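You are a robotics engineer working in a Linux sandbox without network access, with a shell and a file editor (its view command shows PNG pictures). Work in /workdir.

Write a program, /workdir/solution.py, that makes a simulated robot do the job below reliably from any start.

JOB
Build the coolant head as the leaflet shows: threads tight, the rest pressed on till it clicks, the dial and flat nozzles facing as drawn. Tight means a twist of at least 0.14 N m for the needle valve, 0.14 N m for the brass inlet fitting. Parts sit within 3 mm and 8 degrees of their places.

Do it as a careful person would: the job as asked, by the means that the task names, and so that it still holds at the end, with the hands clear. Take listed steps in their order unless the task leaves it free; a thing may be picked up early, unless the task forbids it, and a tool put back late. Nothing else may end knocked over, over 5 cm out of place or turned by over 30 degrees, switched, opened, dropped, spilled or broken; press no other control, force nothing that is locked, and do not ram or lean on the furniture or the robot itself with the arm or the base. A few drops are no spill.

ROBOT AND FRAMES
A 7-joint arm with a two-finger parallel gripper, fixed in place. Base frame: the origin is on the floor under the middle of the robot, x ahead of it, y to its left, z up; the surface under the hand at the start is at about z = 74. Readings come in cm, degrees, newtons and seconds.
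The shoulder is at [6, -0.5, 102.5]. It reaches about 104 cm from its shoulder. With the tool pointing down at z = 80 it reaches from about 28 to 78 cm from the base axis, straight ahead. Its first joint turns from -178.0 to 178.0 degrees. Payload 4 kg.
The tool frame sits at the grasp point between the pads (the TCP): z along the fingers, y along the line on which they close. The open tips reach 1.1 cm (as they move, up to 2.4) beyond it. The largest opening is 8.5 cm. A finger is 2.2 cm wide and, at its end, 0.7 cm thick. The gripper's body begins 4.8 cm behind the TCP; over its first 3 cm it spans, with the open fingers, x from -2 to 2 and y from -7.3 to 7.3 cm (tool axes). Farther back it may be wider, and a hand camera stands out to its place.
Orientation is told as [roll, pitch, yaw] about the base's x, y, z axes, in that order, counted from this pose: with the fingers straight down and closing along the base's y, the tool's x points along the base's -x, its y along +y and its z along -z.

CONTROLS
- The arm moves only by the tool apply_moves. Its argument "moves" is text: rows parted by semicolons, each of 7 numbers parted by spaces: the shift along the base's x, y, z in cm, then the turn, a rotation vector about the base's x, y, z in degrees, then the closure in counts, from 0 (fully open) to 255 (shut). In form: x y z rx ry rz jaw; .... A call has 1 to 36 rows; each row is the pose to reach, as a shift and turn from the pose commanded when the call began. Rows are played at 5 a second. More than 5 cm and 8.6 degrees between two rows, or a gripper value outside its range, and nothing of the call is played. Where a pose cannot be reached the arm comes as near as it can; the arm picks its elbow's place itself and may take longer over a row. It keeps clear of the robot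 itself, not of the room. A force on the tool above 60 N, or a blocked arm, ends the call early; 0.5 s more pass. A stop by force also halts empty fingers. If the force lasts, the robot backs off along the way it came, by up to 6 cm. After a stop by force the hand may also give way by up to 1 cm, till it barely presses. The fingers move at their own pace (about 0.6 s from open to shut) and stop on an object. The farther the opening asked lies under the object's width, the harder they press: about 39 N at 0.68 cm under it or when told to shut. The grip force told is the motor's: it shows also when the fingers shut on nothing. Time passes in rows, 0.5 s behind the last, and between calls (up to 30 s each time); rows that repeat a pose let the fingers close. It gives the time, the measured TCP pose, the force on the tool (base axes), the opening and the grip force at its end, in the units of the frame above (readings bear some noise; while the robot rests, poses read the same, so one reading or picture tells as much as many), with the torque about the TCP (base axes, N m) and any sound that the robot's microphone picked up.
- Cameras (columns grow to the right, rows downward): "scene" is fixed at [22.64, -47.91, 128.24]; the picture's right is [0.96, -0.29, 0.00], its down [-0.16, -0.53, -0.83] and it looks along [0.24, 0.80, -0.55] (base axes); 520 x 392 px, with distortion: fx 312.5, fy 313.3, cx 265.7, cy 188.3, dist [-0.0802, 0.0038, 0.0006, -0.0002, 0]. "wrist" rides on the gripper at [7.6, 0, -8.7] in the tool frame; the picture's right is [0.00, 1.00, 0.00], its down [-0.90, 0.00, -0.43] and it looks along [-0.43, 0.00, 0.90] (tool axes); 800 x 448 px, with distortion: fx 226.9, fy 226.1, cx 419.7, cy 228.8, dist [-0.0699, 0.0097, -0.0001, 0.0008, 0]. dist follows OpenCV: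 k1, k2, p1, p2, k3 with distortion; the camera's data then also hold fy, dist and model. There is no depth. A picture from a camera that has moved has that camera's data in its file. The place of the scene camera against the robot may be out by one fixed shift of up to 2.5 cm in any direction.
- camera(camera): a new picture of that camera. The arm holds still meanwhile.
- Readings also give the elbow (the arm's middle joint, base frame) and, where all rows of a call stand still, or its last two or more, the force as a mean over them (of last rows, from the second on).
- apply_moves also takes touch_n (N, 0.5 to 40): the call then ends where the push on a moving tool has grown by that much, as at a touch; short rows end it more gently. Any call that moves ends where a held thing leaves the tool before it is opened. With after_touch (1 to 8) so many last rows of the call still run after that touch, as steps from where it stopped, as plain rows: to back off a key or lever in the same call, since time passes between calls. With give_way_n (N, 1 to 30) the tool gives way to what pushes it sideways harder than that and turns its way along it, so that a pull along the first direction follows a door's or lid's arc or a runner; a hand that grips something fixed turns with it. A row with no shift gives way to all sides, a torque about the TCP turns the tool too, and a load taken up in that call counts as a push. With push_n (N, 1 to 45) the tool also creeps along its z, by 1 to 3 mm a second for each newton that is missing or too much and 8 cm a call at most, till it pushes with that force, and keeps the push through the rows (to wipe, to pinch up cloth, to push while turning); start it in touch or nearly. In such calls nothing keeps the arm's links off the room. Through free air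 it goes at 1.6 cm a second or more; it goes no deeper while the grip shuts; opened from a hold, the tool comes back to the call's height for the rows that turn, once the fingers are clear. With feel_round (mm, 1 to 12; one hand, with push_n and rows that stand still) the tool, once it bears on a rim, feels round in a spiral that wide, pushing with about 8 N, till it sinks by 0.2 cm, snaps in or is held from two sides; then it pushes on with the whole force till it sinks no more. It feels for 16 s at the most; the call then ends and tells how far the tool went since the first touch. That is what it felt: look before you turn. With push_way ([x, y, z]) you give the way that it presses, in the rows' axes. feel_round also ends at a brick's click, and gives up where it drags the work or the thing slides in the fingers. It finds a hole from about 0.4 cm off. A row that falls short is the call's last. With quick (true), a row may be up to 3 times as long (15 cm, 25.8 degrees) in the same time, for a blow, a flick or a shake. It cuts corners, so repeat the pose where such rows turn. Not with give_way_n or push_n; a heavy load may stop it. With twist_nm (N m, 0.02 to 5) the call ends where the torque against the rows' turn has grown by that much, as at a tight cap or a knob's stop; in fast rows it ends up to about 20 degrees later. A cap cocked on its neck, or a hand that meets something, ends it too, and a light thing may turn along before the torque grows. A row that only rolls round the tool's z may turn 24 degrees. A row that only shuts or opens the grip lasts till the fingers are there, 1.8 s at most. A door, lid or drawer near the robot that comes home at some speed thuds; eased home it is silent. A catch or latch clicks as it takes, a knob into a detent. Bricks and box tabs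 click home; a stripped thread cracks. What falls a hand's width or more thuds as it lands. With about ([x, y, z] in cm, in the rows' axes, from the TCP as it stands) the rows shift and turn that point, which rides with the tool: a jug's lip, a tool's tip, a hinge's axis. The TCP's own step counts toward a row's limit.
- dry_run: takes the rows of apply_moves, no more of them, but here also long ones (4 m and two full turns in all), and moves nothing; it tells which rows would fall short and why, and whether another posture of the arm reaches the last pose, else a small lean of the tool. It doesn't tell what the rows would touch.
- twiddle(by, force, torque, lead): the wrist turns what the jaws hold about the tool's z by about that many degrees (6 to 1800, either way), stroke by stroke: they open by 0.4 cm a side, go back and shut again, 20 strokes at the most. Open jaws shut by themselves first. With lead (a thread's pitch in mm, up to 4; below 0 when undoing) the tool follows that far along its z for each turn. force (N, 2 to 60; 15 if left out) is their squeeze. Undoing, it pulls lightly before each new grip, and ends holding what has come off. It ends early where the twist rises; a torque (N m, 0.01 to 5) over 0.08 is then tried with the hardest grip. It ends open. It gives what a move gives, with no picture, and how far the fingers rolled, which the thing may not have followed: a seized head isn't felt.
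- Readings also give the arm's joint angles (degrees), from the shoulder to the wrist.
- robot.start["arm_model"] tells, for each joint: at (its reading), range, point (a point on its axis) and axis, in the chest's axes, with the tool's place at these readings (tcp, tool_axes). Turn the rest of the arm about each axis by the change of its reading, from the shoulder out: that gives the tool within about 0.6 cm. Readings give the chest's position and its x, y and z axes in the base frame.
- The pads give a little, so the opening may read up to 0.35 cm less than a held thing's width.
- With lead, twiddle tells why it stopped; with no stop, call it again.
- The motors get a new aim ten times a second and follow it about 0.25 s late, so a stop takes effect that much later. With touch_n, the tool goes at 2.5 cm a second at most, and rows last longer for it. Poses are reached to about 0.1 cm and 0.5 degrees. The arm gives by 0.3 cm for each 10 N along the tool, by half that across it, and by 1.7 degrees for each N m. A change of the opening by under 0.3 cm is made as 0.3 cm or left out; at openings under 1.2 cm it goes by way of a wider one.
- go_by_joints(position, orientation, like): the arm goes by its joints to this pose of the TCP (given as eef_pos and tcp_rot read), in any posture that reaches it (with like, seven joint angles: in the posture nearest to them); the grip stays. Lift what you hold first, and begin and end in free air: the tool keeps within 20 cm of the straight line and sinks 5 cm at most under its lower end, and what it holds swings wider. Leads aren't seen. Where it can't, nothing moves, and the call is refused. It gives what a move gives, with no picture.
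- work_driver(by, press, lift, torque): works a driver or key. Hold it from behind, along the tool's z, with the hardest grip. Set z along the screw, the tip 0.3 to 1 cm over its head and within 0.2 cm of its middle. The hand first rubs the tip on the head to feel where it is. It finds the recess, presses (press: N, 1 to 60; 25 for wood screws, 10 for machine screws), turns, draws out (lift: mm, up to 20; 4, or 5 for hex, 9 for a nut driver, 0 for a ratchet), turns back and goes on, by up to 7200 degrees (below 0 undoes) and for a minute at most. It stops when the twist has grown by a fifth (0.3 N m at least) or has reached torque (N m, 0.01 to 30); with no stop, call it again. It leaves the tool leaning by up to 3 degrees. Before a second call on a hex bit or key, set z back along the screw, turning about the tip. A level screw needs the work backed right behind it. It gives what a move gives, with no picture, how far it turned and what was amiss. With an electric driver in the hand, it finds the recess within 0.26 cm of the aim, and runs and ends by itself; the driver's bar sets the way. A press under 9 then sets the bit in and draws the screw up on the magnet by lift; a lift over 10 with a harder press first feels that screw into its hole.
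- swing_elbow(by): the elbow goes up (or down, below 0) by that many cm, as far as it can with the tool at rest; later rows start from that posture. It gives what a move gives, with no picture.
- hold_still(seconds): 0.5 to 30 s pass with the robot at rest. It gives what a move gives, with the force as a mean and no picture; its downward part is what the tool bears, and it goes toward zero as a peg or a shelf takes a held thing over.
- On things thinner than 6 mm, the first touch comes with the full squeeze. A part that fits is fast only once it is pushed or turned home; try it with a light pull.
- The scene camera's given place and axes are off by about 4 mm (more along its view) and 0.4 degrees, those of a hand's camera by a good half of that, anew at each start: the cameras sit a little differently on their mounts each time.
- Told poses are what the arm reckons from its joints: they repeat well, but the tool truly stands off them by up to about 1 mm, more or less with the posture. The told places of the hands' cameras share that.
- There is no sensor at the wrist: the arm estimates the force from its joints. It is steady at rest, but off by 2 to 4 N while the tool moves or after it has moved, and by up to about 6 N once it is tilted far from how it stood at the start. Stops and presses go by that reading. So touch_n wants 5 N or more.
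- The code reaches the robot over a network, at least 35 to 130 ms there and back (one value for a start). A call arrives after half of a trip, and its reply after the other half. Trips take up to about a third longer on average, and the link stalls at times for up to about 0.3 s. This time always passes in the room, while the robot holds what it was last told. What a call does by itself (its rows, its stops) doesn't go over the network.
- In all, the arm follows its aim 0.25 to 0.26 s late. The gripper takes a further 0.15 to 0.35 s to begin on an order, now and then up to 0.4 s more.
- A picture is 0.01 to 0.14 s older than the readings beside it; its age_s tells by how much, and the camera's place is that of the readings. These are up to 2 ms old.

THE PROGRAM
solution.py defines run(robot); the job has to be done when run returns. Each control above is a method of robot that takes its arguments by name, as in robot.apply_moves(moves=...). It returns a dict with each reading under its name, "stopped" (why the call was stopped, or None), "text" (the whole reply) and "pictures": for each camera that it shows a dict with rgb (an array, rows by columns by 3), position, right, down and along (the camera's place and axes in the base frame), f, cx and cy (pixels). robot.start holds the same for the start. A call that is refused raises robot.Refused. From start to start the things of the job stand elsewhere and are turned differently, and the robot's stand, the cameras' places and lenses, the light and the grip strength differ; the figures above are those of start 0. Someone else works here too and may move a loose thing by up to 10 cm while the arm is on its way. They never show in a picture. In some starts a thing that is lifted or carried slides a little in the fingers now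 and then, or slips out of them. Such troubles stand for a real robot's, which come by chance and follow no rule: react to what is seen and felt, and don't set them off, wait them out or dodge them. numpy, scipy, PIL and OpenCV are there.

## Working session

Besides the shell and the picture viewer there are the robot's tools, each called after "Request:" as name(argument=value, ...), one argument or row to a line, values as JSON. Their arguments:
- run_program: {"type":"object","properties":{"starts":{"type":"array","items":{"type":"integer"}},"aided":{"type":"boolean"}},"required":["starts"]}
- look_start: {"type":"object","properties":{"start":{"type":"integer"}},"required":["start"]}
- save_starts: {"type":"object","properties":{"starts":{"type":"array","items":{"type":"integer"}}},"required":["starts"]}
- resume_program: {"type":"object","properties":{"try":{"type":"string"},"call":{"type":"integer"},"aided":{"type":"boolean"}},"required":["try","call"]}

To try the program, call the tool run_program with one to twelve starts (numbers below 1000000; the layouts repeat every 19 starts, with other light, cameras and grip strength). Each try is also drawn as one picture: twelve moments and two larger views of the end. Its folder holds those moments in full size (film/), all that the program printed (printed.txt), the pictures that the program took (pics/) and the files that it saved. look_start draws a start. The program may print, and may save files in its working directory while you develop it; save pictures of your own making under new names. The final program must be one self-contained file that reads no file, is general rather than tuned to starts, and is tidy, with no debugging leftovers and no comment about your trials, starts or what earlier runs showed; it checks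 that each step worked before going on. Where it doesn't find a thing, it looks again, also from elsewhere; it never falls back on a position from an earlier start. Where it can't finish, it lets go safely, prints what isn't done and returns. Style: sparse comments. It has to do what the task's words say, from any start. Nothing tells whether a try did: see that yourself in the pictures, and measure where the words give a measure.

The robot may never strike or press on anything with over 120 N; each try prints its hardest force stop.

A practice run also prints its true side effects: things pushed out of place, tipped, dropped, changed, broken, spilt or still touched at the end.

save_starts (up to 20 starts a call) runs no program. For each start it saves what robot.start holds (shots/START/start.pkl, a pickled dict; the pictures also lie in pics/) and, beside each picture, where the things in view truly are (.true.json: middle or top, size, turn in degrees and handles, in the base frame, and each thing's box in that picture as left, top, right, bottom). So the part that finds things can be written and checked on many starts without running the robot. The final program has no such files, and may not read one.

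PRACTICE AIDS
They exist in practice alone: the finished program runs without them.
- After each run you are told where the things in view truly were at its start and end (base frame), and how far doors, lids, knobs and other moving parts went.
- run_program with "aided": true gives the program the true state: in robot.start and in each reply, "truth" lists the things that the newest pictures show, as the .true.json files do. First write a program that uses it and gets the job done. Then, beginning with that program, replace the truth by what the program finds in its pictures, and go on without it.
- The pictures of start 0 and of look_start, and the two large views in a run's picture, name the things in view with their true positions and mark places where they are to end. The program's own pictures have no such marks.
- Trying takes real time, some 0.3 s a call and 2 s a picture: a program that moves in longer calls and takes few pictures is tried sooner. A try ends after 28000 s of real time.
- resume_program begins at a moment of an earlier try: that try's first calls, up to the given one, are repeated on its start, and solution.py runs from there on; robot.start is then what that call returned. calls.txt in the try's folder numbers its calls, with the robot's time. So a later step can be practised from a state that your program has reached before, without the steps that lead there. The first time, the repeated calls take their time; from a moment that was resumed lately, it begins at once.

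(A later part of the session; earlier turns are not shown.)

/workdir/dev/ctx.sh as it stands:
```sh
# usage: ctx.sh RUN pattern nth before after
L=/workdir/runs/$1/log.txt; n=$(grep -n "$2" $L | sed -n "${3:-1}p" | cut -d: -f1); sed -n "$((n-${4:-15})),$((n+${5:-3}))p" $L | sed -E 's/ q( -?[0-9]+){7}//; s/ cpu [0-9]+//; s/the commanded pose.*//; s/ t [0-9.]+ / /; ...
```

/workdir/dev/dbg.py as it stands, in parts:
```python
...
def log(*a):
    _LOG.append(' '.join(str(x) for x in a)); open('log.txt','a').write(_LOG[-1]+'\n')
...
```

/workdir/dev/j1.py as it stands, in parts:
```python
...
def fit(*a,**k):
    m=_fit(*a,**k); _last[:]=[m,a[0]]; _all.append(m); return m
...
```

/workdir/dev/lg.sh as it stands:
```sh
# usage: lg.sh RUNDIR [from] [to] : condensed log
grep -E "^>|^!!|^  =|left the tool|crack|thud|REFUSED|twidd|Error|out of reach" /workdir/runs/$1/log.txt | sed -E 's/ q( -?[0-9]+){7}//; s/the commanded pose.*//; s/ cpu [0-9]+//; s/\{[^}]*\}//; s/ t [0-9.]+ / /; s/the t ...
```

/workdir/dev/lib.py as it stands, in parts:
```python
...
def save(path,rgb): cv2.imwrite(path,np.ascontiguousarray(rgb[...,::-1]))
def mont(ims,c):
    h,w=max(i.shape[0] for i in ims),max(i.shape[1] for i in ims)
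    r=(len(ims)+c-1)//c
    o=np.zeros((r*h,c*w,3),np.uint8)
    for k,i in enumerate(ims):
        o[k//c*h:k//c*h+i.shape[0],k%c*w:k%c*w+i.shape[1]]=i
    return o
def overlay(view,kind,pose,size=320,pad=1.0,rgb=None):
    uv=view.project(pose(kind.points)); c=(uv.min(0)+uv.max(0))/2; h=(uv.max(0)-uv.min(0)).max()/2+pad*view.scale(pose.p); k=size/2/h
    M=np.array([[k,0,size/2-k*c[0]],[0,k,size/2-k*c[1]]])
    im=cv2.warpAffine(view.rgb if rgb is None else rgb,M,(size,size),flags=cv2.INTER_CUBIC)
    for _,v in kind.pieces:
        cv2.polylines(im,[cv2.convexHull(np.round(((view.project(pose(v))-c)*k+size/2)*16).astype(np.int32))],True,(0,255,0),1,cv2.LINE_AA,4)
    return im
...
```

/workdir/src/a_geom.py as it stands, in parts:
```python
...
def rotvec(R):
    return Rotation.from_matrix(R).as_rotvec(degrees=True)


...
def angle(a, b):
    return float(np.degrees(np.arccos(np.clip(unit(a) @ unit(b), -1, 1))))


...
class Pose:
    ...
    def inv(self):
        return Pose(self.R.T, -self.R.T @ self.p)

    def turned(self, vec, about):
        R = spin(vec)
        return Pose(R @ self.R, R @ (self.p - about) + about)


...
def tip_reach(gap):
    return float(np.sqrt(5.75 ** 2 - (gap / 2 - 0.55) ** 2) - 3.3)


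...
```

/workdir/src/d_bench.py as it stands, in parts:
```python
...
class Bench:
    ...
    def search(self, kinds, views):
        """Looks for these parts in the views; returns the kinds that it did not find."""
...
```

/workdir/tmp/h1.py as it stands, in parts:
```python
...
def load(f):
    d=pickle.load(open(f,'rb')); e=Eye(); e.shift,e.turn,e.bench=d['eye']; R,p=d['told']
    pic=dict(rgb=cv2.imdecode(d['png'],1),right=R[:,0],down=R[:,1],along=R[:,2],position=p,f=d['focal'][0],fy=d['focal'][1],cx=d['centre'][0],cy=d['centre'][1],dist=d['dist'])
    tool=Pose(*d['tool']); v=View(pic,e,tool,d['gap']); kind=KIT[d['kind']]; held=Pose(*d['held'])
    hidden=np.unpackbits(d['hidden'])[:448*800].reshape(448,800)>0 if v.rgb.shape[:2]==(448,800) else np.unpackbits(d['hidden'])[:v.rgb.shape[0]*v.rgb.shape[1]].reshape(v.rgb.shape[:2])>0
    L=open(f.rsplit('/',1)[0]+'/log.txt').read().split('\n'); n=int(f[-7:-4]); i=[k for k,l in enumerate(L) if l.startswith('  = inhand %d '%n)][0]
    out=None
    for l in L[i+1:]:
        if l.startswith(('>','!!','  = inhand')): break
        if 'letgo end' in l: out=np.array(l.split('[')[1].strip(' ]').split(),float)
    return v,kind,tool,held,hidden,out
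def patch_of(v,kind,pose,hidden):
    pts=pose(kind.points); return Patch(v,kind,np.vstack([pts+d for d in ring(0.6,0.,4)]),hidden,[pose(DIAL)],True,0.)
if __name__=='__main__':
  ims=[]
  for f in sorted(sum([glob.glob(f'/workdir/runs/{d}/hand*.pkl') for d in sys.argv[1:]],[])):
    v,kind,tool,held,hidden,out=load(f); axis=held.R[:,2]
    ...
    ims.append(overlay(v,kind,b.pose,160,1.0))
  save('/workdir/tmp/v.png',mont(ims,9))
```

```bash
cd /workdir && L=runs/026_start52/log.txt; n=$(grep -n "take stub" $L | head -1 | cut -d: -f1); sed -n "$n,\$p" $L | grep -v "camera\|apply 3r \[0 0 0 0 0 0\|^      " | sed -E 's/ q( -?[0-9]+){7}//; s/ cpu [0-9]+//; s/the commanded pose.*//; s/ t [0-9.]+ / /; s/stopped in row ([0-9]+): the force on the tool changed.*/TOUCH \1/; s/push_way.: .0, 0, -1.//; s/ F [-0-9. ]+gap/ gap/; s/ +/ /g' | cut -c1-150 | head -120
```

```text
> take stub hose G(r0.0 c1.6 t45 w2.0 o4.4 sq1)
 #370 apply 1r [-0.04 0.1 0.37 0 -0 0.5 142] p 53.72 -8.35 85.94 gap 3.8
 #372 go_by dq 0 p 38.79 4.47 91.22 gap 7.48
 #373 apply 6r [0 0 -10 0 0 0 30] p 38.72 4.55 81.18 gap 7.48
 = refit 25 stub hose like 0.98 sight 1.00 mid [38.76 5.05 74.91] moved [0.04 0.01 0. ] turn 0.4 
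 #376 apply 1r [0.05 0.01 0 -0 -0 -0.38 125] p 38.82 4.5 81.16 gap 4.4
 #377 apply 9r [0 0 -4.5 0 0 0 125] {'touch_n': 8} p 38.82 4.52 76.69 gap 4.4
 #379 apply 4r [0 0 4.5 0 0 0 255] p 38.79 4.47 81.24 gap 2.08
> insert 
 #380 apply 2r [-0.07 -0.03 2.04 -0.02 0.14 -0 255] p 38.84 4.47 83.23 gap 2.08
 #381 go_by dq 0 p 42.03 4.87 83.76 gap 2.08
 #382 go_by dq 0 p 45.23 5.68 84.76 gap 2.08
 #383 go_by dq 0 p 48.47 7.03 86.25 gap 2.08
 #384 go_by dq 0 p 51.57 8.93 88.28 gap 2.08
 #385 go_by dq 1 p 54.24 11.39 90.82 gap 2.08
 #386 apply 4r [0 -0 -7 0 0 0 255] p 54.18 11.38 83.75 gap 2.08
 = inhand 26 stub hose like 0.91 -> 0.94 (0.94) lat 0.11 ax 0.06 turn 0.4
 #388 apply 4r [0.14 0.04 -1.9 -0.1 0.36 0.27 255] {'touch_n': 8} p 54.35 11.44 81.93 gap 2.08
 #389 apply 1r [0.01 -0.02 -0.2 0 0 0 255] p 54.34 11.36 81.72 gap 2.08
 #390 apply 8r [0 0 -1.58 0 0 0 255] {'touch_n': 6} p 54.35 11.39 81.19 gap 2.08 TOUCH 6
 #391 apply 12r [0 0 0 0 0 0 255] {'push_n': 10, ', 'feel_round': 5} p 54.12 12.3 80.55 gap 2.08 the tool went since the first touch: [-0.23, 0.93, -0
 = push 10 feel lat -0.07 rad 0.94 dz -0.64 held Fz -0.5 sunk 0.74
!! insert the stub hose did not go into its seat
> back_off
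 #392 apply 4r [0 0 4.5 0 0 0 255] p 54.08 12.33 85.03 gap 2.08
> lay_down
 #393 apply 2r [-0.04 0.03 3.98 -0.1 -0.03 0 255] p 54.08 12.31 89.02 gap 2.08
 #394 go_by dq 0 p 51.79 20.02 86.32 gap 2.08
 #395 go_by dq 0 p 47.89 27.23 84.08 gap 2.08
 #396 go_by dq 25 p 45.74 30.16 83.37 gap 0.0 stopped: the held thing left the tool; 
!! lay_down the hand was stopped on its way
> back_off
> find_again stub hose 
 #400 go_by dq 0 p 49.69 21.2 95.7 gap 8.52
 #402 go_by dq 0 p 47.09 23.76 95.0 gap 8.52
 #403 go_by dq 0 p 43.48 25.43 95.04 gap 8.52
 #404 go_by dq 4 p 39.0 25.98 95.97 gap 8.52
 #406 go_by dq 1 p 39.21 30.87 95.15 gap 8.52
 #407 go_by dq 0 p 38.41 34.65 95.02 gap 8.52
 #408 go_by dq 0 p 36.79 37.55 95.7 gap 8.52
> take stub hose G(r0.0 c1.3 t51 w2.0 o4.4 sq1)
 #411 go_by dq 0 p 33.01 49.78 86.72 gap 7.52
 #412 go_by dq 9 p 27.73 57.38 81.77 gap 7.52
 #413 go_by dq 0 p 22.51 60.27 81.09 gap 7.52
 = refit 27 stub hose like 0.98 sight 1.00 mid [22.89 60.64 74.91] moved [ 0.04 -0.22 0. ] turn 1.7 
 #416 apply 1r [0.08 -0.23 0 -0 -0 -1.72 125] p 22.59 60.09 81.11 gap 4.32
 #417 apply 9r [0 0 -4.5 0 -0 0 125] {'touch_n': 8} p 22.59 60.07 76.56 gap 4.32
 #419 apply 4r [0 0 4.5 0 0 0 255] p 22.61 60.01 81.1 gap 2.08
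> insert 
 #420 apply 5r [0.01 -0.05 7.01 0.06 -0.1 0.14 255] p 22.61 60.0 88.13 gap 2.08
 #421 go_by dq 0 p 41.37 49.13 82.2 gap 2.08
 #422 go_by dq 0 p 51.99 32.38 84.38 gap 2.08
 #423 go_by dq 0 p 54.56 11.64 93.9 gap 2.08
 #424 apply 6r [0 0 -10 0 0 0 255] p 54.6 11.71 83.87 gap 2.08
 = inhand 28 stub hose like 0.91 -> 0.95 (0.96) lat 0.04 ax 0.04 turn 1.3
 #426 apply 4r [0.12 0.07 -1.9 -0.67 1.16 -0.17 255] {'touch_n': 8} p 54.68 11.75 82.02 gap 2.08
 #427 apply 1r [0.03 -0.02 -0.19 0 0 0 255] p 54.72 11.73 81.8 gap 2.08
 #428 apply 9r [0 0 -1.6 0 0 0 255] {'touch_n': 6} p 54.69 11.71 81.32 gap 2.08 TOUCH 6
 #429 apply 12r [0 0 0 0 0 0 255] {'push_n': 10, ', 'feel_round': 5} p 54.34 12.42 81.18 gap 2.04 the tool went since the first touch: [-0.38, 0.69, -
 = push 10 feel lat -0.08 rad 0.79 dz -0.14 Fz 7.4 sunk 0.24
!! insert the stub hose did not go into its seat
> back_off
 #430 apply 4r [0 0 4.5 0 0 0 255] p 54.48 12.34 85.28 gap 2.04
> lay_down
 #431 apply 2r [0.14 -0.08 3.6 -0.48 -0.37 -0.26 255] p 54.6 12.29 88.86 gap 2.04
 #432 go_by dq 0 p 51.48 22.39 85.55 gap 2.04
 #433 go_by dq 0 p 46.18 31.46 83.21 gap 2.04
 #434 go_by dq 12 p 40.99 37.19 82.02 gap 0.0 stopped: the held thing left the tool; 
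!! lay_down the hand was stopped on its way
> back_off
> find_again stub hose 
 #438 go_by dq 0 p 46.64 28.91 95.69 gap 8.52
 #440 go_by dq 1 p 43.75 31.06 94.92 gap 8.52
 #441 go_by dq 0 p 39.83 32.18 95.09 gap 8.52
 #442 go_by dq 2 p 35.28 31.97 95.92 gap 8.52
 #444 go_by dq 1 p 34.88 36.63 95.05 gap 8.52
 #445 go_by dq 0 p 33.5 40.34 94.92 gap 8.52
 #446 go_by dq 0 p 31.22 43.02 95.67 gap 8.52
 #448 go_by dq 1 p 39.9 35.39 95.7 gap 8.52
 #449 go_by dq 0 p 46.28 26.07 95.7 gap 8.52
 #450 go_by dq 1 p 50.32 15.74 95.66 gap 8.52
 #451 go_by dq 0 p 51.81 4.98 95.75 gap 8.52
 #452 go_by dq 1 p 50.81 -5.54 95.71 gap 8.52
 #454 go_by dq 0 p 48.8 0.21 95.1 gap 8.52
 #455 go_by dq 4 p 44.26 4.25 95.95 gap 8.52
 #457 go_by dq 1 p 46.91 7.78 95.16 gap 8.52
 #458 go_by dq 1 p 48.28 11.59 95.09 gap 8.52
 #459 go_by dq 0 p 48.46 15.21 95.69 gap 8.52
 #461 go_by dq 1 p 48.57 -10.35 97.99 gap 8.52
 #462 go_by dq 0 p 35.0 -31.07 100.07 gap 8.52
 #463 go_by dq 4 p 12.93 -40.44 102.05 gap 8.52
 #465 go_by dq 0 p 30.04 -33.24 101.99 gap 8.52
 #467 go_by dq 1 p 42.2 -19.38 102.03 gap 8.52
 #469 go_by dq 0 p 47.05 -1.57 102.04 gap 8.52
 #471 go_by dq 0 p 71.77 -2.6 107.8 gap 8.52
 #472 apply 4r [0 -0 -7 0 0 -0 0] p 71.7 -2.55 100.78 gap 8.52
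 #474 apply 4r [-0.04 0.01 6.97 0.09 -0 -0.03 0] p 71.65 -2.57 107.82 gap 8.52
 #475 go_by dq 0 p 63.92 -31.14 100.77 gap 8.52
 #477 go_by dq 1 p 44.58 -53.33 100.8 gap 8.52
> take_stock 
 = stock 13 missing [] table 73.91 
> make_room stub hose
> back_off
> find_again stub hose 
 #479 go_by dq 0 p 64.87 -14.76 97.53 gap 8.52
 #480 go_by dq 1 p 55.73 23.88 95.75 gap 8.52
 #482 go_by dq 1 p 54.93 31.1 94.44 gap 8.52
 #483 go_by dq 1 p 53.18 35.01 95.88 gap 8.52
 #485 go_by dq 0 p 50.03 38.68 94.56 gap 8.52
 #486 go_by dq 0 p 46.59 40.47 94.44 gap 8.52
 #487 go_by dq 0 p 43.3 40.62 95.72 gap 8.52
 #489 go_by dq 0 p 48.78 31.72 95.73 gap 8.52
 #490 go_by dq 0 p 52.27 22.21 95.85 gap 8.52
 #491 go_by dq 1 p 53.73 12.51 95.86 gap 8.52
 #492 go_by dq 1 p 53.18 3.12 95.81 gap 8.52
 #493 go_by dq 1 p 50.74 -5.6 95.74 gap 8.52
 #495 go_by dq 0 p 48.83 0.25 95.11 gap 8.52
 #496 go_by dq 4 p 44.23 4.21 95.92 gap 8.52
 #498 go_by dq 1 p 46.86 7.96 95.12 gap 8.52
 #499 go_by dq 2 p 48.22 11.63 95.07 gap 8.52
```

```bash
cd /workdir && cat > tmp/h2.py <<'E'
exec(open('/workdir/tmp/h1.py').read().split("if __name__")[0])
ims=[]; want=sys.argv[1]
for f in sorted(sum([glob.glob(f'/workdir/runs/{d}/hand*.pkl') for d in sys.argv[2:]],[])):
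    v,kind,tool,held,hidden,out=load(f); axis=held.R[:,2]
    if want not in kind.name: continue
    L=open(f.rsplit('/',1)[0]+'/log.txt').read().split('\n'); n=int(f[-7:-4]); i=[k for k,l in enumerate(L) if l.startswith('  = inhand %d '%n)][0]
    res=[]
    for l in L[i+1:]:
        if l.startswith(('>','  = inhand')): break
        if l.startswith(('  = push','!!')): res.append(l[4:].replace('push 10 feel','').replace('insert','')[:60])
    pads=held.p+axis*((Z*(tip_reach(v.gap)-1.1)-held.p)@axis); P=patch_of(v,kind,tool*held,hidden)
    def sits(x): return held.turned(np.cross(axis,Y)*x[0]+Y*x[3],pads)+Y*x[1]+axis*x[2]
    b=fit([P],lambda x:tool*sits(x),np.zeros(4),[1,.04,.04,2],[1,.02,.1,3]); r=rotvec((tool.inv()*b.pose).R@held.R.T)
    print(len(ims),f[-14:-4],'rel %.0f pitch %.0f gap %.2f'%(angle(axis,-Z),r[1],v.gap),*res[:1],'FAIL'*any('did not' in x for x in res))
    g=(255*(v.rgb/255.)**.55).astype(np.uint8)
    im=overlay(v,kind,tool*held,200,.6,g); cv2.putText(im,'%d %s'%(len(ims),'FAIL'*any('did not' in x for x in res)),(2,14),0,.5,(255,0,255),2); ims.append(im)
save('/workdir/tmp/v.png',mont(ims,7))
E
python3 tmp/h2.py stub '02[46]_start*'
```

```text
0 44/hand029 rel 62 pitch 1 gap 2.08 
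1 45/hand038 rel 39 pitch -0 gap 2.08  lat -0.00 rad -0.04 dz -1.21  held Fz 0.5 sunk 1.49 
2 47/hand025 rel 39 pitch -2 gap 2.07  lat -0.02 rad 0.46 dz -1.34  held Fz 0.9 sunk 1.42 
3 48/hand034 rel 45 pitch -3 gap 2.09  lat 0.12 rad 0.61 dz -0.66  held Fz -0.1 sunk 0.67 FAIL
4 48/hand036 rel 39 pitch -3 gap 2.05  lat 0.85 rad 0.76 dz -0.15   Fz 8.9 sunk 0.20 FAIL
5 48/hand038 rel 39 pitch -3 gap 2.05  lat 0.12 rad 0.16 dz -1.55  held Fz 2.9 sunk 1.60 
6 49/hand023 rel 39 pitch -1 gap 2.08  lat -0.07 rad 0.24 dz -1.42  held Fz 2.6 sunk 1.54 
7 50/hand029 rel 62 pitch 1 gap 2.07  lat 0.00 rad 0.13 dz -1.39  held Fz 4.2 sunk 1.40 
8 51/hand030 rel 39 pitch -4 gap 2.08  lat -0.07 rad 0.67 dz -0.16   Fz 6.0 sunk 0.42 FAIL
9 51/hand032 rel 39 pitch -5 gap 2.05  lat 0.17 rad 0.23 dz -1.28  held Fz 0.5 sunk 1.38 
10 52/hand026 rel 45 pitch -1 gap 2.08  lat -0.07 rad 0.94 dz -0.64  held Fz -0.5 sunk 0.74 FAIL
11 52/hand028 rel 39 pitch -3 gap 2.08  lat -0.08 rad 0.79 dz -0.14   Fz 7.4 sunk 0.24 FAIL
```

View /workdir/tmp/v.png

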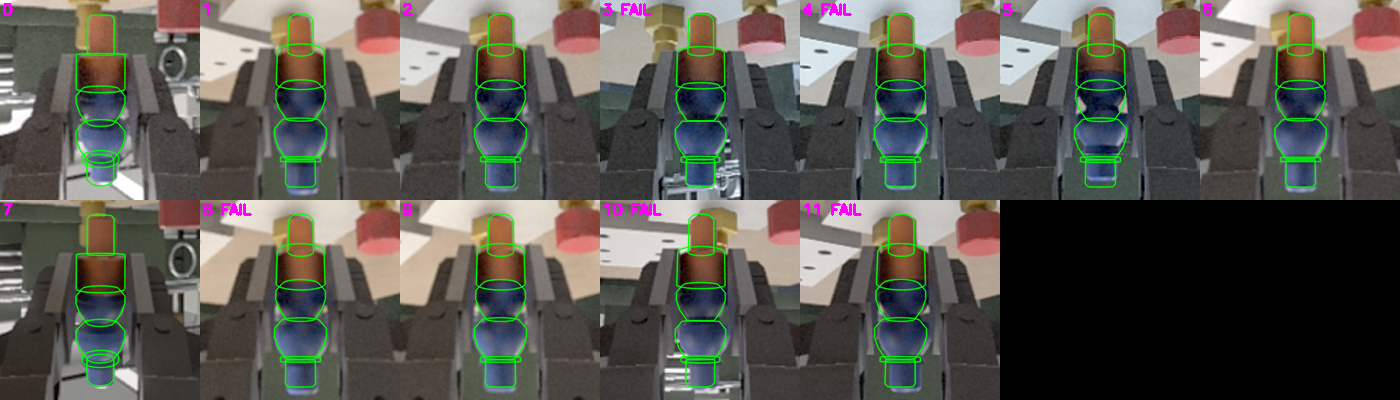

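```bash
cd /workdir && cat > dev/slips.py <<'E'
import sys,re,glob,numpy as np
for f in sorted(sum([glob.glob(f'/workdir/runs/{d}/log.txt') for d in sys.argv[1:]],[])):
    L=open(f).read().split('\n'); part=None; takes=0; prev=None
    for i,l in enumerate(L):
        if l.startswith('> take '): part=l[7:].split('  ')[0]; g=re.search(r'G\(.*\)',l)[0]; takes+=1
        if l.startswith('> ') : phase=l.split()[1]
        m=re.search(r' t ([\d.]+) p (\S+) (\S+) (\S+) ',l)
        if m:
            cur=np.array(m.groups(),float)
            if 'left the tool' in l:
                nx=next((x for x in L[i:] if x.startswith('  = refit') and part in x and float(re.search(r'like (\S+)',x)[1])>.7),None)
                mid=np.array(re.search(r'mid \[(.*?)\]',nx)[1].split(),float) if nx else np.zeros(3)
                print(f.split('/')[-2],takes,part,g,phase,l.split()[1],'at',cur[1:],'moved %.0f'%np.linalg.norm(cur[1:]-prev[1:]),'found',mid,'d %.0f'%np.linalg.norm(mid[:2]-cur[1:3]))
            prev=cur
E
python3 dev/slips.py '019*' '020*' '024*' '026*'; python3 tmp/h2.py stopper '02[46]_start*'; for s in 47 49 50; do grep -h -B3 "no clear way\|did not get to" runs/026_start$s/log.txt | sed -E 's/ q( -?[0-9]+){7}//; s/ cpu [0-9]+//;s/ F [-0-9. ]+gap/ gap/' | cut -c1-170; done
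```

```text
019_start19 2 needle valve G(r0.5 c1.0 t31 w2.6 o5.0 sq1) insert go_by at [63.68 28.26 82.43] moved 3 found [67.   20.25 75.05] d 9
019_start19 7 needle valve G(r0.0 c0.8 t45 w2.6 o5.0 sq1) insert go_by at [42.31 31.25 80.95] moved 3 found [42.66 29.06 75.99] d 2
019_start19 11 stopper G(r0.2 c0.1 t20 w3.1 o5.5 sq0) lay_down apply at [43.62 31.89 79.43] moved 2 found [42.15 29.41 74.89] d 3
020_start39 21 needle nozzle G(r0.0 c1.5 t57 w2.1 o4.5 sq1) insert apply at [ 36.82  28.75 105.96] moved 25 found [23.89 30.02 74.68] d 13
020_start39 24 needle nozzle G(r0.0 c1.5 t57 w2.1 o4.5 sq1) insert go_by at [ 31.99  64.03 109.52] moved 46 found [30.69 60.   74.68] d 4
026_start48 10 stopper G(r0.4 c0.7 t52 w3.1 o5.5 sq0) lay_down go_by at [40.46 38.51 84.66] moved 14 found [42.52 38.98 75.47] d 2
026_start48 12 stopper G(r0.0 c1.3 t51 w2.0 o4.4 sq1) lay_down go_by at [43.27 26.59 84.54] moved 9 found [32.68 24.3  74.92] d 11
026_start48 28 fan nozzle G(r0.2 c0.0 t0 w4.0 o6.4 sq0) take apply at [66.23 21.06 80.25] moved 3 found [66.44 22.13 74.75] d 1
026_start50 3 needle valve G(r1.1 c0.8 t45 w2.6 o3.7 sq1) take apply at [49.4  65.87 81.24] moved 4 found [61.15 41.88 75.08] d 27
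026_start50 5 needle valve G(r0.0 c0.8 t45 w2.6 o5.0 sq1) insert go_by at [42.15 30.98 84.09] moved 2 found [40.42 33.75 75.08] d 3
026_start50 19 round nozzle G(r0.3 c0.1 t20 w2.1 o4.5 sq0) lay_down apply at [35.85 40.17 88.36] moved 18 found [45.29 37.85 74.82] d 10
026_start51 13 stub hose G(r0.0 c0.0 t0 w6.8 o8.5 sq0) lay_down apply at [ 58.06 -30.11 105.38] moved 27 found [ 67.18 -17.    74.89] d 16
026_start52 12 stub hose G(r0.0 c1.6 t45 w2.0 o4.4 sq1) lay_down go_by at [45.74 30.16 83.37] moved 4 found [22.89 60.64 74.91] d 38
026_start52 13 stub hose G(r0.0 c1.3 t51 w2.0 o4.4 sq1) lay_down go_by at [40.99 37.19 82.02] moved 8 found [0. 0. 0.] d 55
0 44/hand023 rel 39 pitch -8 gap 1.96  lat -0.07 rad -0.14 dz -0.76   Fz 6.1 sunk 1.16 
1 45/hand030 rel 62 pitch -9 gap 1.96 
2 47/hand019 rel 39 pitch 16 gap 1.97 
3 48/hand022 rel 39 pitch 11 gap 1.98  lat 0.14 rad 0.23 dz -1.60  held Fz 3.4 sunk 1.60 FAIL
4 48/hand025 rel 39 pitch 12 gap 2.01  lat 0.15 rad 0.76 dz -0.40   Fz 5.3 sunk 0.52 FAIL
5 48/hand027 rel 39 pitch 13 gap 1.98  lat 0.08 rad 0.02 dz -1.27  held Fz 1.4 sunk 1.24 
6 49/hand016 rel 39 pitch 10 gap 2.00 
7 50/hand021 rel 39 pitch 12 gap 2.01  lat -0.01 rad 0.04 dz -0.25   Fz 11.4 sunk 0.23 FAIL
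8 50/hand023 rel 39 pitch 12 gap 1.95  lat -0.13 rad -0.01 dz -0.93   Fz 7.6 sunk 1.16 
9 51/hand022 rel 39 pitch 12 gap 2.00  lat 0.04 rad -0.06 dz -0.84  held Fz 1.7 sunk 1.13 
10 52/hand020 rel 39 pitch 12 gap 2.00  lat 0.07 rad 0.16 dz -1.03  held Fz -2.2 sunk 1.14 
   #455 apply 3r [0 0 0 0 0 0 255]  t 1301.4 p 63.68 -12.18 76.84 gap 2.04
   #456 apply 4r [0 0 4.5 0 0 0 255]  t 1302.8 p 63.67 -12.19 81.37 gap 2.04
> lay_down
!! lay_down there is no clear way for the hand
> back_off
   #457 apply 4r [0 0 4.5 0 0 0 255]  t 1304.3 p 63.69 -12.14 85.89 gap 2.04
> lay_down
!! lay_down there is no clear way for the hand
> back_off
   #458 apply 4r [0 0 4.5 0 0 0 255]  t 1305.8 p 63.66 -12.15 90.39 gap 2.04
> lay_down
!! lay_down there is no clear way for the hand
   #284 apply 3r [0 0 0 0 0 0 142]  t 974.2 p 58.82 -3.56 82.61 gap 3.8
   #285 apply 4r [0 0 4.5 0 0 0 142]  t 975.6 p 58.84 -3.6 85.48 gap 3.8
> take stub hose  G(r1.4 c0.0 t0 w2.0 o4.4 sq0)
!! take there is no clear way for the hand
> back_off
   #286 apply 4r [0 0 4.5 0 0 0 142]  t 977.7 p 58.86 -3.61 89.91 gap 3.8
> take stub hose  G(r1.4 c0.0 t0 w2.0 o4.4 sq0)
!! take there is no clear way for the hand
   #587 go_by dq 0 t 1536.5 p 46.26 35.76 104.2 gap 2.07
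   #588 go_by dq 0 t 1539.1 p 35.84 40.1 106.42 gap 2.07
   #589 apply 14r [0 0 -25 -0 0 -0 255]  t 1541.5 p 35.85 40.17 88.36 gap 0.0 heard: thud stopped in row 11: the held thing left the tool; the commanded pose is now the m
!! lay_down the hand did not get to its place
```

View /workdir/tmp/v.png

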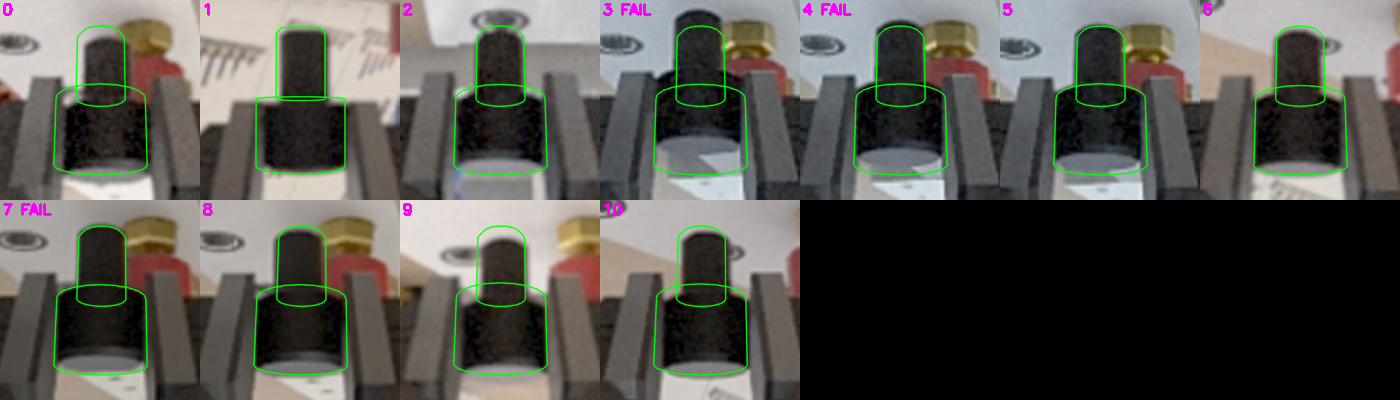

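```bash
cd /workdir; wc -l src/*.py; cat src/a_geom.py src/c_arm.py
```

```text
  248 src/a_geom.py
  242 src/b_view.py
  164 src/c_arm.py
  316 src/d_bench.py
   90 src/e_plan.py
  210 src/f_grasp.py
  151 src/g_scout.py
  226 src/h_hand.py
  144 src/z_job.py
 1791 total
"""Builds the coolant head: valves, inlet, stopper and gauge, hoses, nozzles."""
import contextlib
import functools
import itertools
import re

import cv2
import numpy as np
from scipy import ndimage
from scipy.optimize import least_squares, linear_sum_assignment
from scipy.spatial import ConvexHull
from scipy.spatial.transform import Rotation

# ---------------------------------------------------------------- geometry (cm, degrees)

X, Y, Z = np.eye(3)
FINGERS_DOWN = np.diag([-1.0, 1.0, -1.0])
FULL_GAP = 8.5
LENS = np.array([7.6, 0.0, -8.7])
BENCH_TOP = 74.0


def unit(v):
    return np.asarray(v, float) / np.linalg.norm(v)


def spin(rotvec):
    return Rotation.from_rotvec(rotvec, degrees=True).as_matrix()


def rotvec(R):
    return Rotation.from_matrix(R).as_rotvec(degrees=True)


def heading(az):
    return np.array([np.cos(np.radians(az)), np.sin(np.radians(az)), 0.0])


def azimuth(v):
    return float(np.degrees(np.arctan2(v[1], v[0])))


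def wrap(a):
    return (a + 180.0) % 360.0 - 180.0


def angle(a, b):
    return float(np.degrees(np.arccos(np.clip(unit(a) @ unit(b), -1, 1))))


def turn_between(a, b):
    return float(np.degrees(np.arccos(np.clip((np.sum(a * b) - 1) / 2, -1, 1))))


def apart(a, b):
    return float(np.hypot(a[0] - b[0], a[1] - b[1]))


def aim(az, tilt=0.0, bank=0.0):
    """Tool axes with the camera on the side az; tilt swings the fingers towards az."""
    return spin(Z * az) @ spin(X * bank) @ spin(-Y * tilt) @ np.diag([1.0, -1.0, -1.0])


class Pose:
    def __init__(self, R, p):
        self.R, self.p = np.asarray(R, float), np.asarray(p, float)

    def __call__(self, points):
        return np.asarray(points, float) @ self.R.T + self.p

    def __mul__(self, other):
        return Pose(self.R @ other.R, self(other.p))

    def __add__(self, shift):
        return Pose(self.R, self.p + shift)

    def __sub__(self, shift):
        return Pose(self.R, self.p - shift)

    def inv(self):
        return Pose(self.R.T, -self.R.T @ self.p)

    def turned(self, vec, about):
        R = spin(vec)
        return Pose(R @ self.R, R @ (self.p - about) + about)


def ring(r, z, n=20):
    a = np.arange(n) * 2 * np.pi / n
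    return np.c_[r * np.cos(a), r * np.sin(a), np.full(n, z)]


def lathe(*profile):
    return np.vstack([ring(r, z) for z, r in profile])


def box(xs, ys, zs):
    return np.array(list(itertools.product(xs, ys, zs)), float)


def slab(*levels):
    """A box that may taper, from two levels of x0, x1, y0, y1, z."""
    return np.vstack([box(level[:2], level[2:4], level[4:]) for level in levels])


def skin(solid, step):
    """Points over the surface of a slab."""
    corners = solid.reshape(2, 2, 2, 3)
    shares = [np.linspace(0, 1, int(np.linalg.norm(np.diff(corners, axis=k), axis=-1).max() / step) + 2) for k in range(3)]
    points = np.einsum("ai,bj,ck,ijkx->abcx", *[np.c_[1 - s, s] for s in shares], corners)
    outer = np.ones(points.shape[:3], bool)
    outer[1:-1, 1:-1, 1:-1] = False
    return points[outer]


# ---------------------------------------------------------------- the kit and the gripper

RED, BRASS, ORANGE, BLUE, DARK, PALE, BENCH = range(7)


class Kind:
    """A part as convex pieces; z runs up its axis from the end that goes in, x is its wide way.

    Lying on the bench its axis dips by lean, and it is gripped over the stretch zone, where it is width wide.
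    Standing, it is gripped from crown upwards. It is home when depth deep in its seat.
    """

    def __init__(self, name, pieces, colour, zone, width, crown, depth, lean=0.0, flat=False):
        self.name, self.pieces, self.colour, self.crown = name, pieces, colour, crown
        self.zone, self.width, self.depth, self.lean, self.flat = zone, width, depth, lean, flat
        self.points = np.vstack([v for _, v in pieces])
        self.length = self.points[:, 2].max()
        self.middle = Z * self.length / 2
        self.colours = sorted({c for c, _ in pieces})
        self.mark = Z * np.mean([v[:, 2].mean() for c, v in pieces if c == colour])

    def surface(self):
        edges = np.vstack([v[ConvexHull(v).simplices[:, pair]] for _, v in self.pieces for pair in ([0, 1], [1, 2], [0, 2])])
        points = np.linspace(edges[:, 0], edges[:, 1], 20).reshape(-1, 3)
        return points[np.unique(np.round(points / 0.2), axis=0, return_index=True)[1]]


def hose(size, balls):
    pieces = [(ORANGE, PEG), (ORANGE, lathe((1.6, 1.0), (3.0, 1.0)))]
    for z in 3.0 + 1.45 * np.arange(balls):
        pieces.append((BLUE, lathe((z, .75), (z + .3, 1.0), (z + .6, 1.0), (z + 1.0, .85), (z + 1.4, .55))))
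    top = 3.0 + 1.45 * balls
    pieces.append((BLUE, lathe((top - .1, .75), (top + .05, .75))))
    pieces.append((BLUE, lathe((top, .55), (top + .8, .55), (top + .9, .47))))
    return Kind(f"{size} hose", pieces, BLUE, (2.0, 3.7), 2.0, top - 2.8, 1.6)


def nozzle(style, pieces, lean, flat=False):
    socket = (ORANGE, lathe((0, 1.03), (1.3, 1.03)))
    return Kind(f"{style} nozzle", [socket] + pieces, ORANGE, (-1.0, 1.3), 2.06, 0.0, 0.9, lean, flat)


def flare(half):
    return [(ORANGE, np.vstack([ring(1.0, 1.3), box((-half, half), (-.22, .22), (3.8,))]))]


PEG = lathe((0, .45), (.12, .55), (1.6, .55))
THREAD = (BRASS, lathe((0, .42), (.12, .53), (1.2, .53)))
DIAL = lathe((-1.1, 2.1), (1.1, 2.1))[:, [0, 2, 1]] + 5.0 * Z
VALVE = Kind("needle valve", [THREAD, (BRASS, lathe((1.2, .85), (1.95, .85))), (BRASS, lathe((1.95, .35), (2.6, .35))),
                              (RED, lathe((2.55, 1.3), (4.2, 1.3)))], RED, (2.55, 4.2), 2.6, 2.6, 1.2, -14.0)
INLET = Kind("inlet fitting", [THREAD, (BRASS, lathe((1.2, 1.3), (2.4, 1.3))),
                               (BRASS, lathe((2.4, .68), (5.05, .68), (5.2, .6)))], BRASS, (3.4, 5.1), 1.45, 1.65, 1.2)
STOPPER = Kind("stopper", [(DARK, PEG), (DARK, lathe((1.6, 1.0), (3.1, 1.0)))], DARK, (2.0, 3.3), 2.0, 2.0, 1.6)
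GAUGE = Kind("pressure gauge", [(BRASS, PEG), (BRASS, lathe((1.6, .76), (3.0, .76))), (DARK, DIAL)],
             BRASS, (4.1, 5.9), 4.2, 4.2, 1.6, flat=True)
HOSES = [hose("stub", 2), hose("short", 4), hose("medium", 6), hose("long", 8)]
NOZZLES = [nozzle("needle", [(ORANGE, lathe((1.3, 1.03), (2.2, .3))), (PALE, lathe((2.2, .14), (5.2, .14)))], 12.0),
           nozzle("round", [(ORANGE, lathe((1.3, 1.03), (3.3, .38)))], 16.0),
           nozzle("flat", flare(1.25), 16.0, True),
           nozzle("fan", flare(2.4), 16.0, True)]
KIT = [VALVE] * 4 + [INLET, STOPPER, GAUGE] + HOSES + NOZZLES


def resting(kind, x, y, az, lean, ground, roll=0.0):
    """Pose of a part on the ground, its mark at x, y and its axis towards az, dipping by lean."""
    R = spin(Z * az) @ spin(Y * lean) @ np.array([[0.0, 0, 1], [1, 0, 0], [0, 1, 0]]) @ spin(Z * roll)
    return dropped(kind, Pose(R, np.array([x, y, 0.0]) - R @ kind.mark), ground)


def lies(pose):
    return abs(pose.R[2, 2]) < 0.75


def dropped(kind, pose, ground):
    return pose + Z * (ground - pose(kind.points)[:, 2].min())


def ways_to_lie(kind):
    """The lean and roll with which a part can lie: a valve also level on its knob, the gauge also on its rim."""
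    return [(kind.lean, 0)] + {VALVE: [(0.0, 0)], GAUGE: [(-18.0, 90)]}.get(kind, [])


class Fixture:
    """A drilled block; the origin is the middle of its top and y runs along it."""

    def __init__(self, size, holes, extras=()):
        width, length, self.height = size
        self.holes = np.array([(x, y, 0.0) for x, y, _ in holes])
        self.radii = [r for _, _, r in holes]
        self.solids = [box((-width / 2, width / 2), (-length / 2, length / 2), (-self.height, 0)), *extras]


ROW = 8.1 - 5.4 * np.arange(5)
MANIFOLD = Fixture((8.2, 31.6, 3.5), [(0, 13.5, .58)] + [(-2.3, y, .58) for y in ROW[:4]] + [(-2.3, ROW[4], .96)]
                   + [(2.3, y, .96) for y in ROW],
                   [box((-3, 3), (15.8 * end, 18 * end), (-3.5, -3.05)) for end in (1, -1)]
                   + [lathe((-3.1, .5), (-2.65, .5)) + [x, y, 0] for x in (-1.8, 1.8) for y in (-16.9, 16.9)])
VALVE_BLOCK = Fixture((11, 16, 2.4), [(x, y, .62) for x in (-3, 3) for y in (-5.5, 0, 5.5)])
HOSE_BLOCK = Fixture((6, 25, 2.4), [(0, y, .62) for y in 4.8 * np.arange(-2, 3)])


def tip_reach(gap):
    return float(np.sqrt(5.75 ** 2 - (gap / 2 - 0.55) ** 2) - 3.3)


def hand_pieces(gap):
    """The gripper as slabs in the tool frame: the fingers' ends, then their links and the palm, then the rest."""
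    h, t = gap / 2, tip_reach(gap)
    knuckle = 6.25 + 0.12 * gap
    finger = [slab((-1.1, 1.1, h, h + .72, t), (-1.1, 1.1, h, h + .72, t - 3.75)),
              slab((-.8, .8, h + .5, h + 1.15, t - 1.0), (-1.0, 1.0, h + .3, h + 1.3, t - 3.9)),
              slab((-1.2, 1.2, h + .3, h + 1.3, t - 3.6), (-1.4, 1.4, h + .2, h + 3.1, t - 4.6)),
              slab((-1.4, 1.4, h + .2, h + 3.1, t - 4.6), (-1.5, 1.5, h + .2, h + 3.3, t - 5.6)),
              slab((-1.4, 1.4, h + 2.0, h + 3.1, t - 5.0), (-1.5, 1.5, knuckle - 2, knuckle, -6.5)),
              slab((-1.5, 1.5, knuckle - 3, knuckle, -6.5), (-1.5, 1.5, 2.0, knuckle, -8.6)),
              slab((-2.0, 2.0, h + .2, h + 1.3, t - 4.0), (-2.0, 2.0, .7, 2.0, -7.7))]
    return [v * [1, side, 1] for v in finger for side in (1, -1)] + [
        slab((-2.0, 2.0, -2.2, 2.2, -5.8), (-3.7, 3.7, -4.0, 4.0, -9.0)),
        slab((-3.8, 3.8, -3.8, 3.8, -9.0), (-3.8, 3.8, -3.8, 3.8, -21.0)),
        slab((-5.4, -3.0, -1.6, 1.6, -7.7), (-5.4, -3.0, -1.6, 1.6, -11.5)),
        slab((6.2, 9.0, -1.4, 1.4, -8.1), (3.5, 10.2, -1.4, 1.4, -12.5)),
        slab((3.0, 8.3, -4.6, 4.6, -13.6), (3.0, 8.3, -4.6, 4.6, -16.8)),
        slab((-4.0, 4.0, -4.0, 4.0, -21.0), (-4.8, 4.8, -4.8, 4.8, -35.0))]


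@functools.lru_cache(maxsize=None)
def hand_skin(gap):
    """Surface points of the fingers' ends, and of the rest of the gripper."""
    pieces = hand_pieces(gap)
    return (np.vstack([skin(v, 0.3) for v in pieces[:4]]),
            np.vstack([skin(v, 0.7) for v in pieces[4:14]] + [skin(v, 1.2) for v in pieces[14:]]))


# ---------------------------------------------------------------- the arm

class Trouble(Exception):
    """A step did not work out."""


class Chain:
    """Kinematics from the robot's own description of its joints."""

    def __init__(self, start, tool):
        model = start["arm_model"]
        chest = Pose(np.array(start["chest axes"]).T, start["chest position"])
        self.home, self.limits, self.tool = np.radians(model["at"]), np.radians(model["range"]), tool
        self.points = chest(model["point"])
        self.axes = np.array([unit(chest.R @ a) for a in model["axis"]])
        self.shoulder = np.r_[self.points[0, :2], self.points[1, 2]]
        joints = [self.shoulder, self.points[3], self.points[5], tool.p]
        self.upper, self.fore, self.palm = np.linalg.norm(np.diff(joints, axis=0), axis=1)

    def forward(self, q):
        """For rows of joint angles: the tool's place and axes, and the joints' places and axes."""
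        R, t, points, axes = np.tile(np.eye(3), (len(q), 1, 1)), np.zeros((len(q), 3)), [], []
        for j in range(7):
            points.append(R @ self.points[j] + t)
            axes.append(R @ self.axes[j])
            R = R @ Rotation.from_rotvec(np.outer(q[:, j] - self.home[j], self.axes[j])).as_matrix()
            t = points[-1] - R @ self.points[j]
        return R @ self.tool.p + t, R @ self.tool.R, np.stack(points, 1), np.stack(axes, 1)

    def solve(self, pose, q):
        """Rows of joint angles brought to a pose, and which of them got there."""
        for _ in range(30):
            p, R, points, axes = self.forward(q)
            error = np.c_[(pose.p - p) / 30, Rotation.from_matrix(pose.R @ R.transpose(0, 2, 1)).as_rotvec()]
            there = np.linalg.norm(error, axis=1) < 0.003
            if there.all():
                break
            Jt = np.concatenate([np.cross(axes, p[:, None] - points) / 30, axes], 2)
            dq = (Jt @ np.linalg.solve(Jt.transpose(0, 2, 1) @ Jt + 1e-3 * np.eye(6), error[..., None]))[..., 0]
            dq *= np.minimum(1, 0.5 / (np.abs(dq).max(1, keepdims=True) + 1e-9))
            q = np.clip(q + dq, self.limits[:, 0] + .06, self.limits[:, 1] - .06)
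        return q, there

    def postures(self, poses, near):
        """Joint angles for the first pose from which the others follow, the most comfortable first."""
        spread = np.random.default_rng(0).uniform(-1, 1, (90, 7)) * np.radians([40, 20, 50, 30, 160, 60, 170])
        q = np.vstack([np.radians([azimuth(poses[-1].p - self.shoulder), 35, 0, 85, 0, 60, 0]) + spread, near])
        q[:5, 1:] = np.radians([[45, 0, 80, 0, 55, twist] for twist in (-140, -70, 0, 70, 140)])
        q[:5, 0] = np.radians(azimuth(poses[-1].p - self.shoulder))
        strain = np.zeros(len(q))
        for k, pose in enumerate(poses[::-1]):
            new, there = self.solve(pose, q)
            used = (new - self.limits.mean(1)) / (np.ptp(self.limits, axis=1) / 2)
            strain = np.maximum(strain, (used ** 8).sum(1) + .5 * new[:, 2] ** 2 + .06 * new[:, 4] ** 2
                                + .5 * np.exp(-(new[:, 5] / .25) ** 2) + .15 * (new[:, 5] < 0) + bool(k) * ((new - q) ** 2).sum(1))
            q, strain = new[there], strain[there]
            if not len(q):
                break
        return q[np.argsort(strain + 0.015 * ((q - near) ** 2).sum(1))]

    def ease(self, pose):
        """Roughly how many degrees the tightest joint has left at a pose."""
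        wrist = pose.p - self.palm * pose.R[:, 2]
        span = np.linalg.norm(wrist - self.shoulder)
        if not 20 < span < self.upper + self.fore - 0.3:
            return -99.0
        n = (wrist - self.shoulder) / span
        along = (self.upper ** 2 - self.fore ** 2 + span ** 2) / (2 * span)
        up, side = unit(Z - n * n[2]), unit([n[1], -n[0], 0])
        swing = np.radians([[0], [-20], [20], [-40], [40]])
        uppers = along * n + np.sqrt(self.upper ** 2 - along ** 2) * (np.cos(swing) * up + np.sin(swing) * side)
        fores = (wrist - self.shoulder - uppers) / self.fore
        bend = angle(fores[0], uppers[0])
        flex = np.degrees(np.arccos(np.clip(fores @ pose.R[:, 2], -1, 1)))
        limits = np.degrees(self.limits[:, 1])
        return float(min(limits[5] - flex.min() - 3, limits[3] - bend - 2, (bend - 9) * 1.2))


def between(a, b, step, turn):
    """Poses along the straight way from a to b, without a."""
    vec = rotvec(b.R @ a.R.T)
    n = int(max(1, np.ceil(np.linalg.norm(b.p - a.p) / step), np.ceil(np.linalg.norm(vec) / turn)))
    return [Pose(spin(vec * k / n) @ a.R, a.p + (b.p - a.p) * k / n) for k in range(1, n + 1)]


def closure(gap):
    return int(round(np.interp(gap, [0, 1.8, 2.66, 4.22, FULL_GAP], [255, 200, 175, 130, 0])))


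class Arm:
    """The robot's calls; pose is where the tool is measured to be, goal where it is told to be."""

    def __init__(self, robot):
        self.robot, self.eye, self.clicked = robot, Eye(), False
        self.note(robot.start)
        self.jaw, self.goal = 0, self.pose
        self.chain = Chain(robot.start, self.pose)

    def note(self, reply):
        R = Rotation.from_euler("xyz", reply["tcp_rot"], degrees=True).as_matrix() @ FINGERS_DOWN
        self.reply, self.pose, self.gap = reply, Pose(R, reply["eef_pos"]), reply["finger_gap"]
        self.joints, self.stopped = np.radians(reply["joint angles"]), reply.get("stopped")
        self.clicked |= bool(re.search("heard.*(snap|click)", reply["text"]))

    def said(self, *phrases):
        return any(phrase in self.reply["text"].lower() for phrase in phrases)

    def near(self, pose, shift, turn):
        return np.linalg.norm(pose.p - self.pose.p) < shift and turn_between(pose.R, self.pose.R) < turn

    def play(self, poses, **options):
        """One call of rows; False if it stopped or fell short."""
        rows = [np.r_[pose.p - self.goal.p, rotvec(pose.R @ self.goal.R.T)] for pose in poses]
        moves = "; ".join(" ".join(f"{v:.3f}" for v in row) + f" {self.jaw}" for row in rows)
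        self.note(self.robot.apply_moves(moves=moves, **options))
        done = not self.stopped and not self.said("out of reach")
        self.goal = poses[-1] if done and "push_n" not in options else self.pose
        return done

    def slide(self, *way, step=2.0, turn=6.0, **options):
        rows = [row for a, b in zip((self.goal,) + way, way) for row in between(a, b, step, turn)]
        return all(self.play(rows[k:k + 20], **options) for k in range(0, len(rows), 20))

    def settle(self, pose):
        """In free air: takes out what is left between the commanded and the measured pose."""
        for _ in range(2):
            if not self.near(pose, 0.15, 0.8):
                self.goal = self.pose
                self.slide(pose)
        return self.near(pose, 0.3, 1.6)

    def jump(self, posture):
        p, R = self.chain.forward(posture[None])[:2]
        pose, angles = Pose(R[0], p[0]), Rotation.from_matrix(R[0] @ FINGERS_DOWN).as_euler("xyz", degrees=True)
        try:
            self.note(self.robot.go_by_joints(position=pose.p.tolist(), orientation=angles.tolist(),
                                              like=np.degrees(posture).tolist()))
        except self.robot.Refused:
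            self.stopped = None
            return False
        there = not self.stopped and self.near(pose, 0.6, 2.5)
        self.goal = pose if there else self.pose
        return there

    def swing(self, posture, stretch=45.0):
        """Goes straight by the joints, in stretches short enough for the robot not to pick a way of its own."""
        count = int(np.degrees(np.abs(posture - self.joints).max()) / stretch) + 1
        return all(self.jump(q) or (stretch > 10 and not self.stopped and self.swing(q, stretch / 3))
                   for q in np.linspace(self.joints, posture, count + 1)[1:])

    def fingers(self, gap):
        if closure(gap) != self.jaw:
            self.jaw = closure(gap)
            self.play([self.goal] * 3)

    def twiddle(self, **options):
        self.note(self.robot.twiddle(**options))
        self.goal, self.jaw = self.pose, closure(self.gap)
        return abs(self.reply.get("fingers rolled", 0.0))

    def look(self):
        return View(self.robot.camera(camera="wrist")["pictures"]["wrist"], self.eye, self.pose, self.gap)
```

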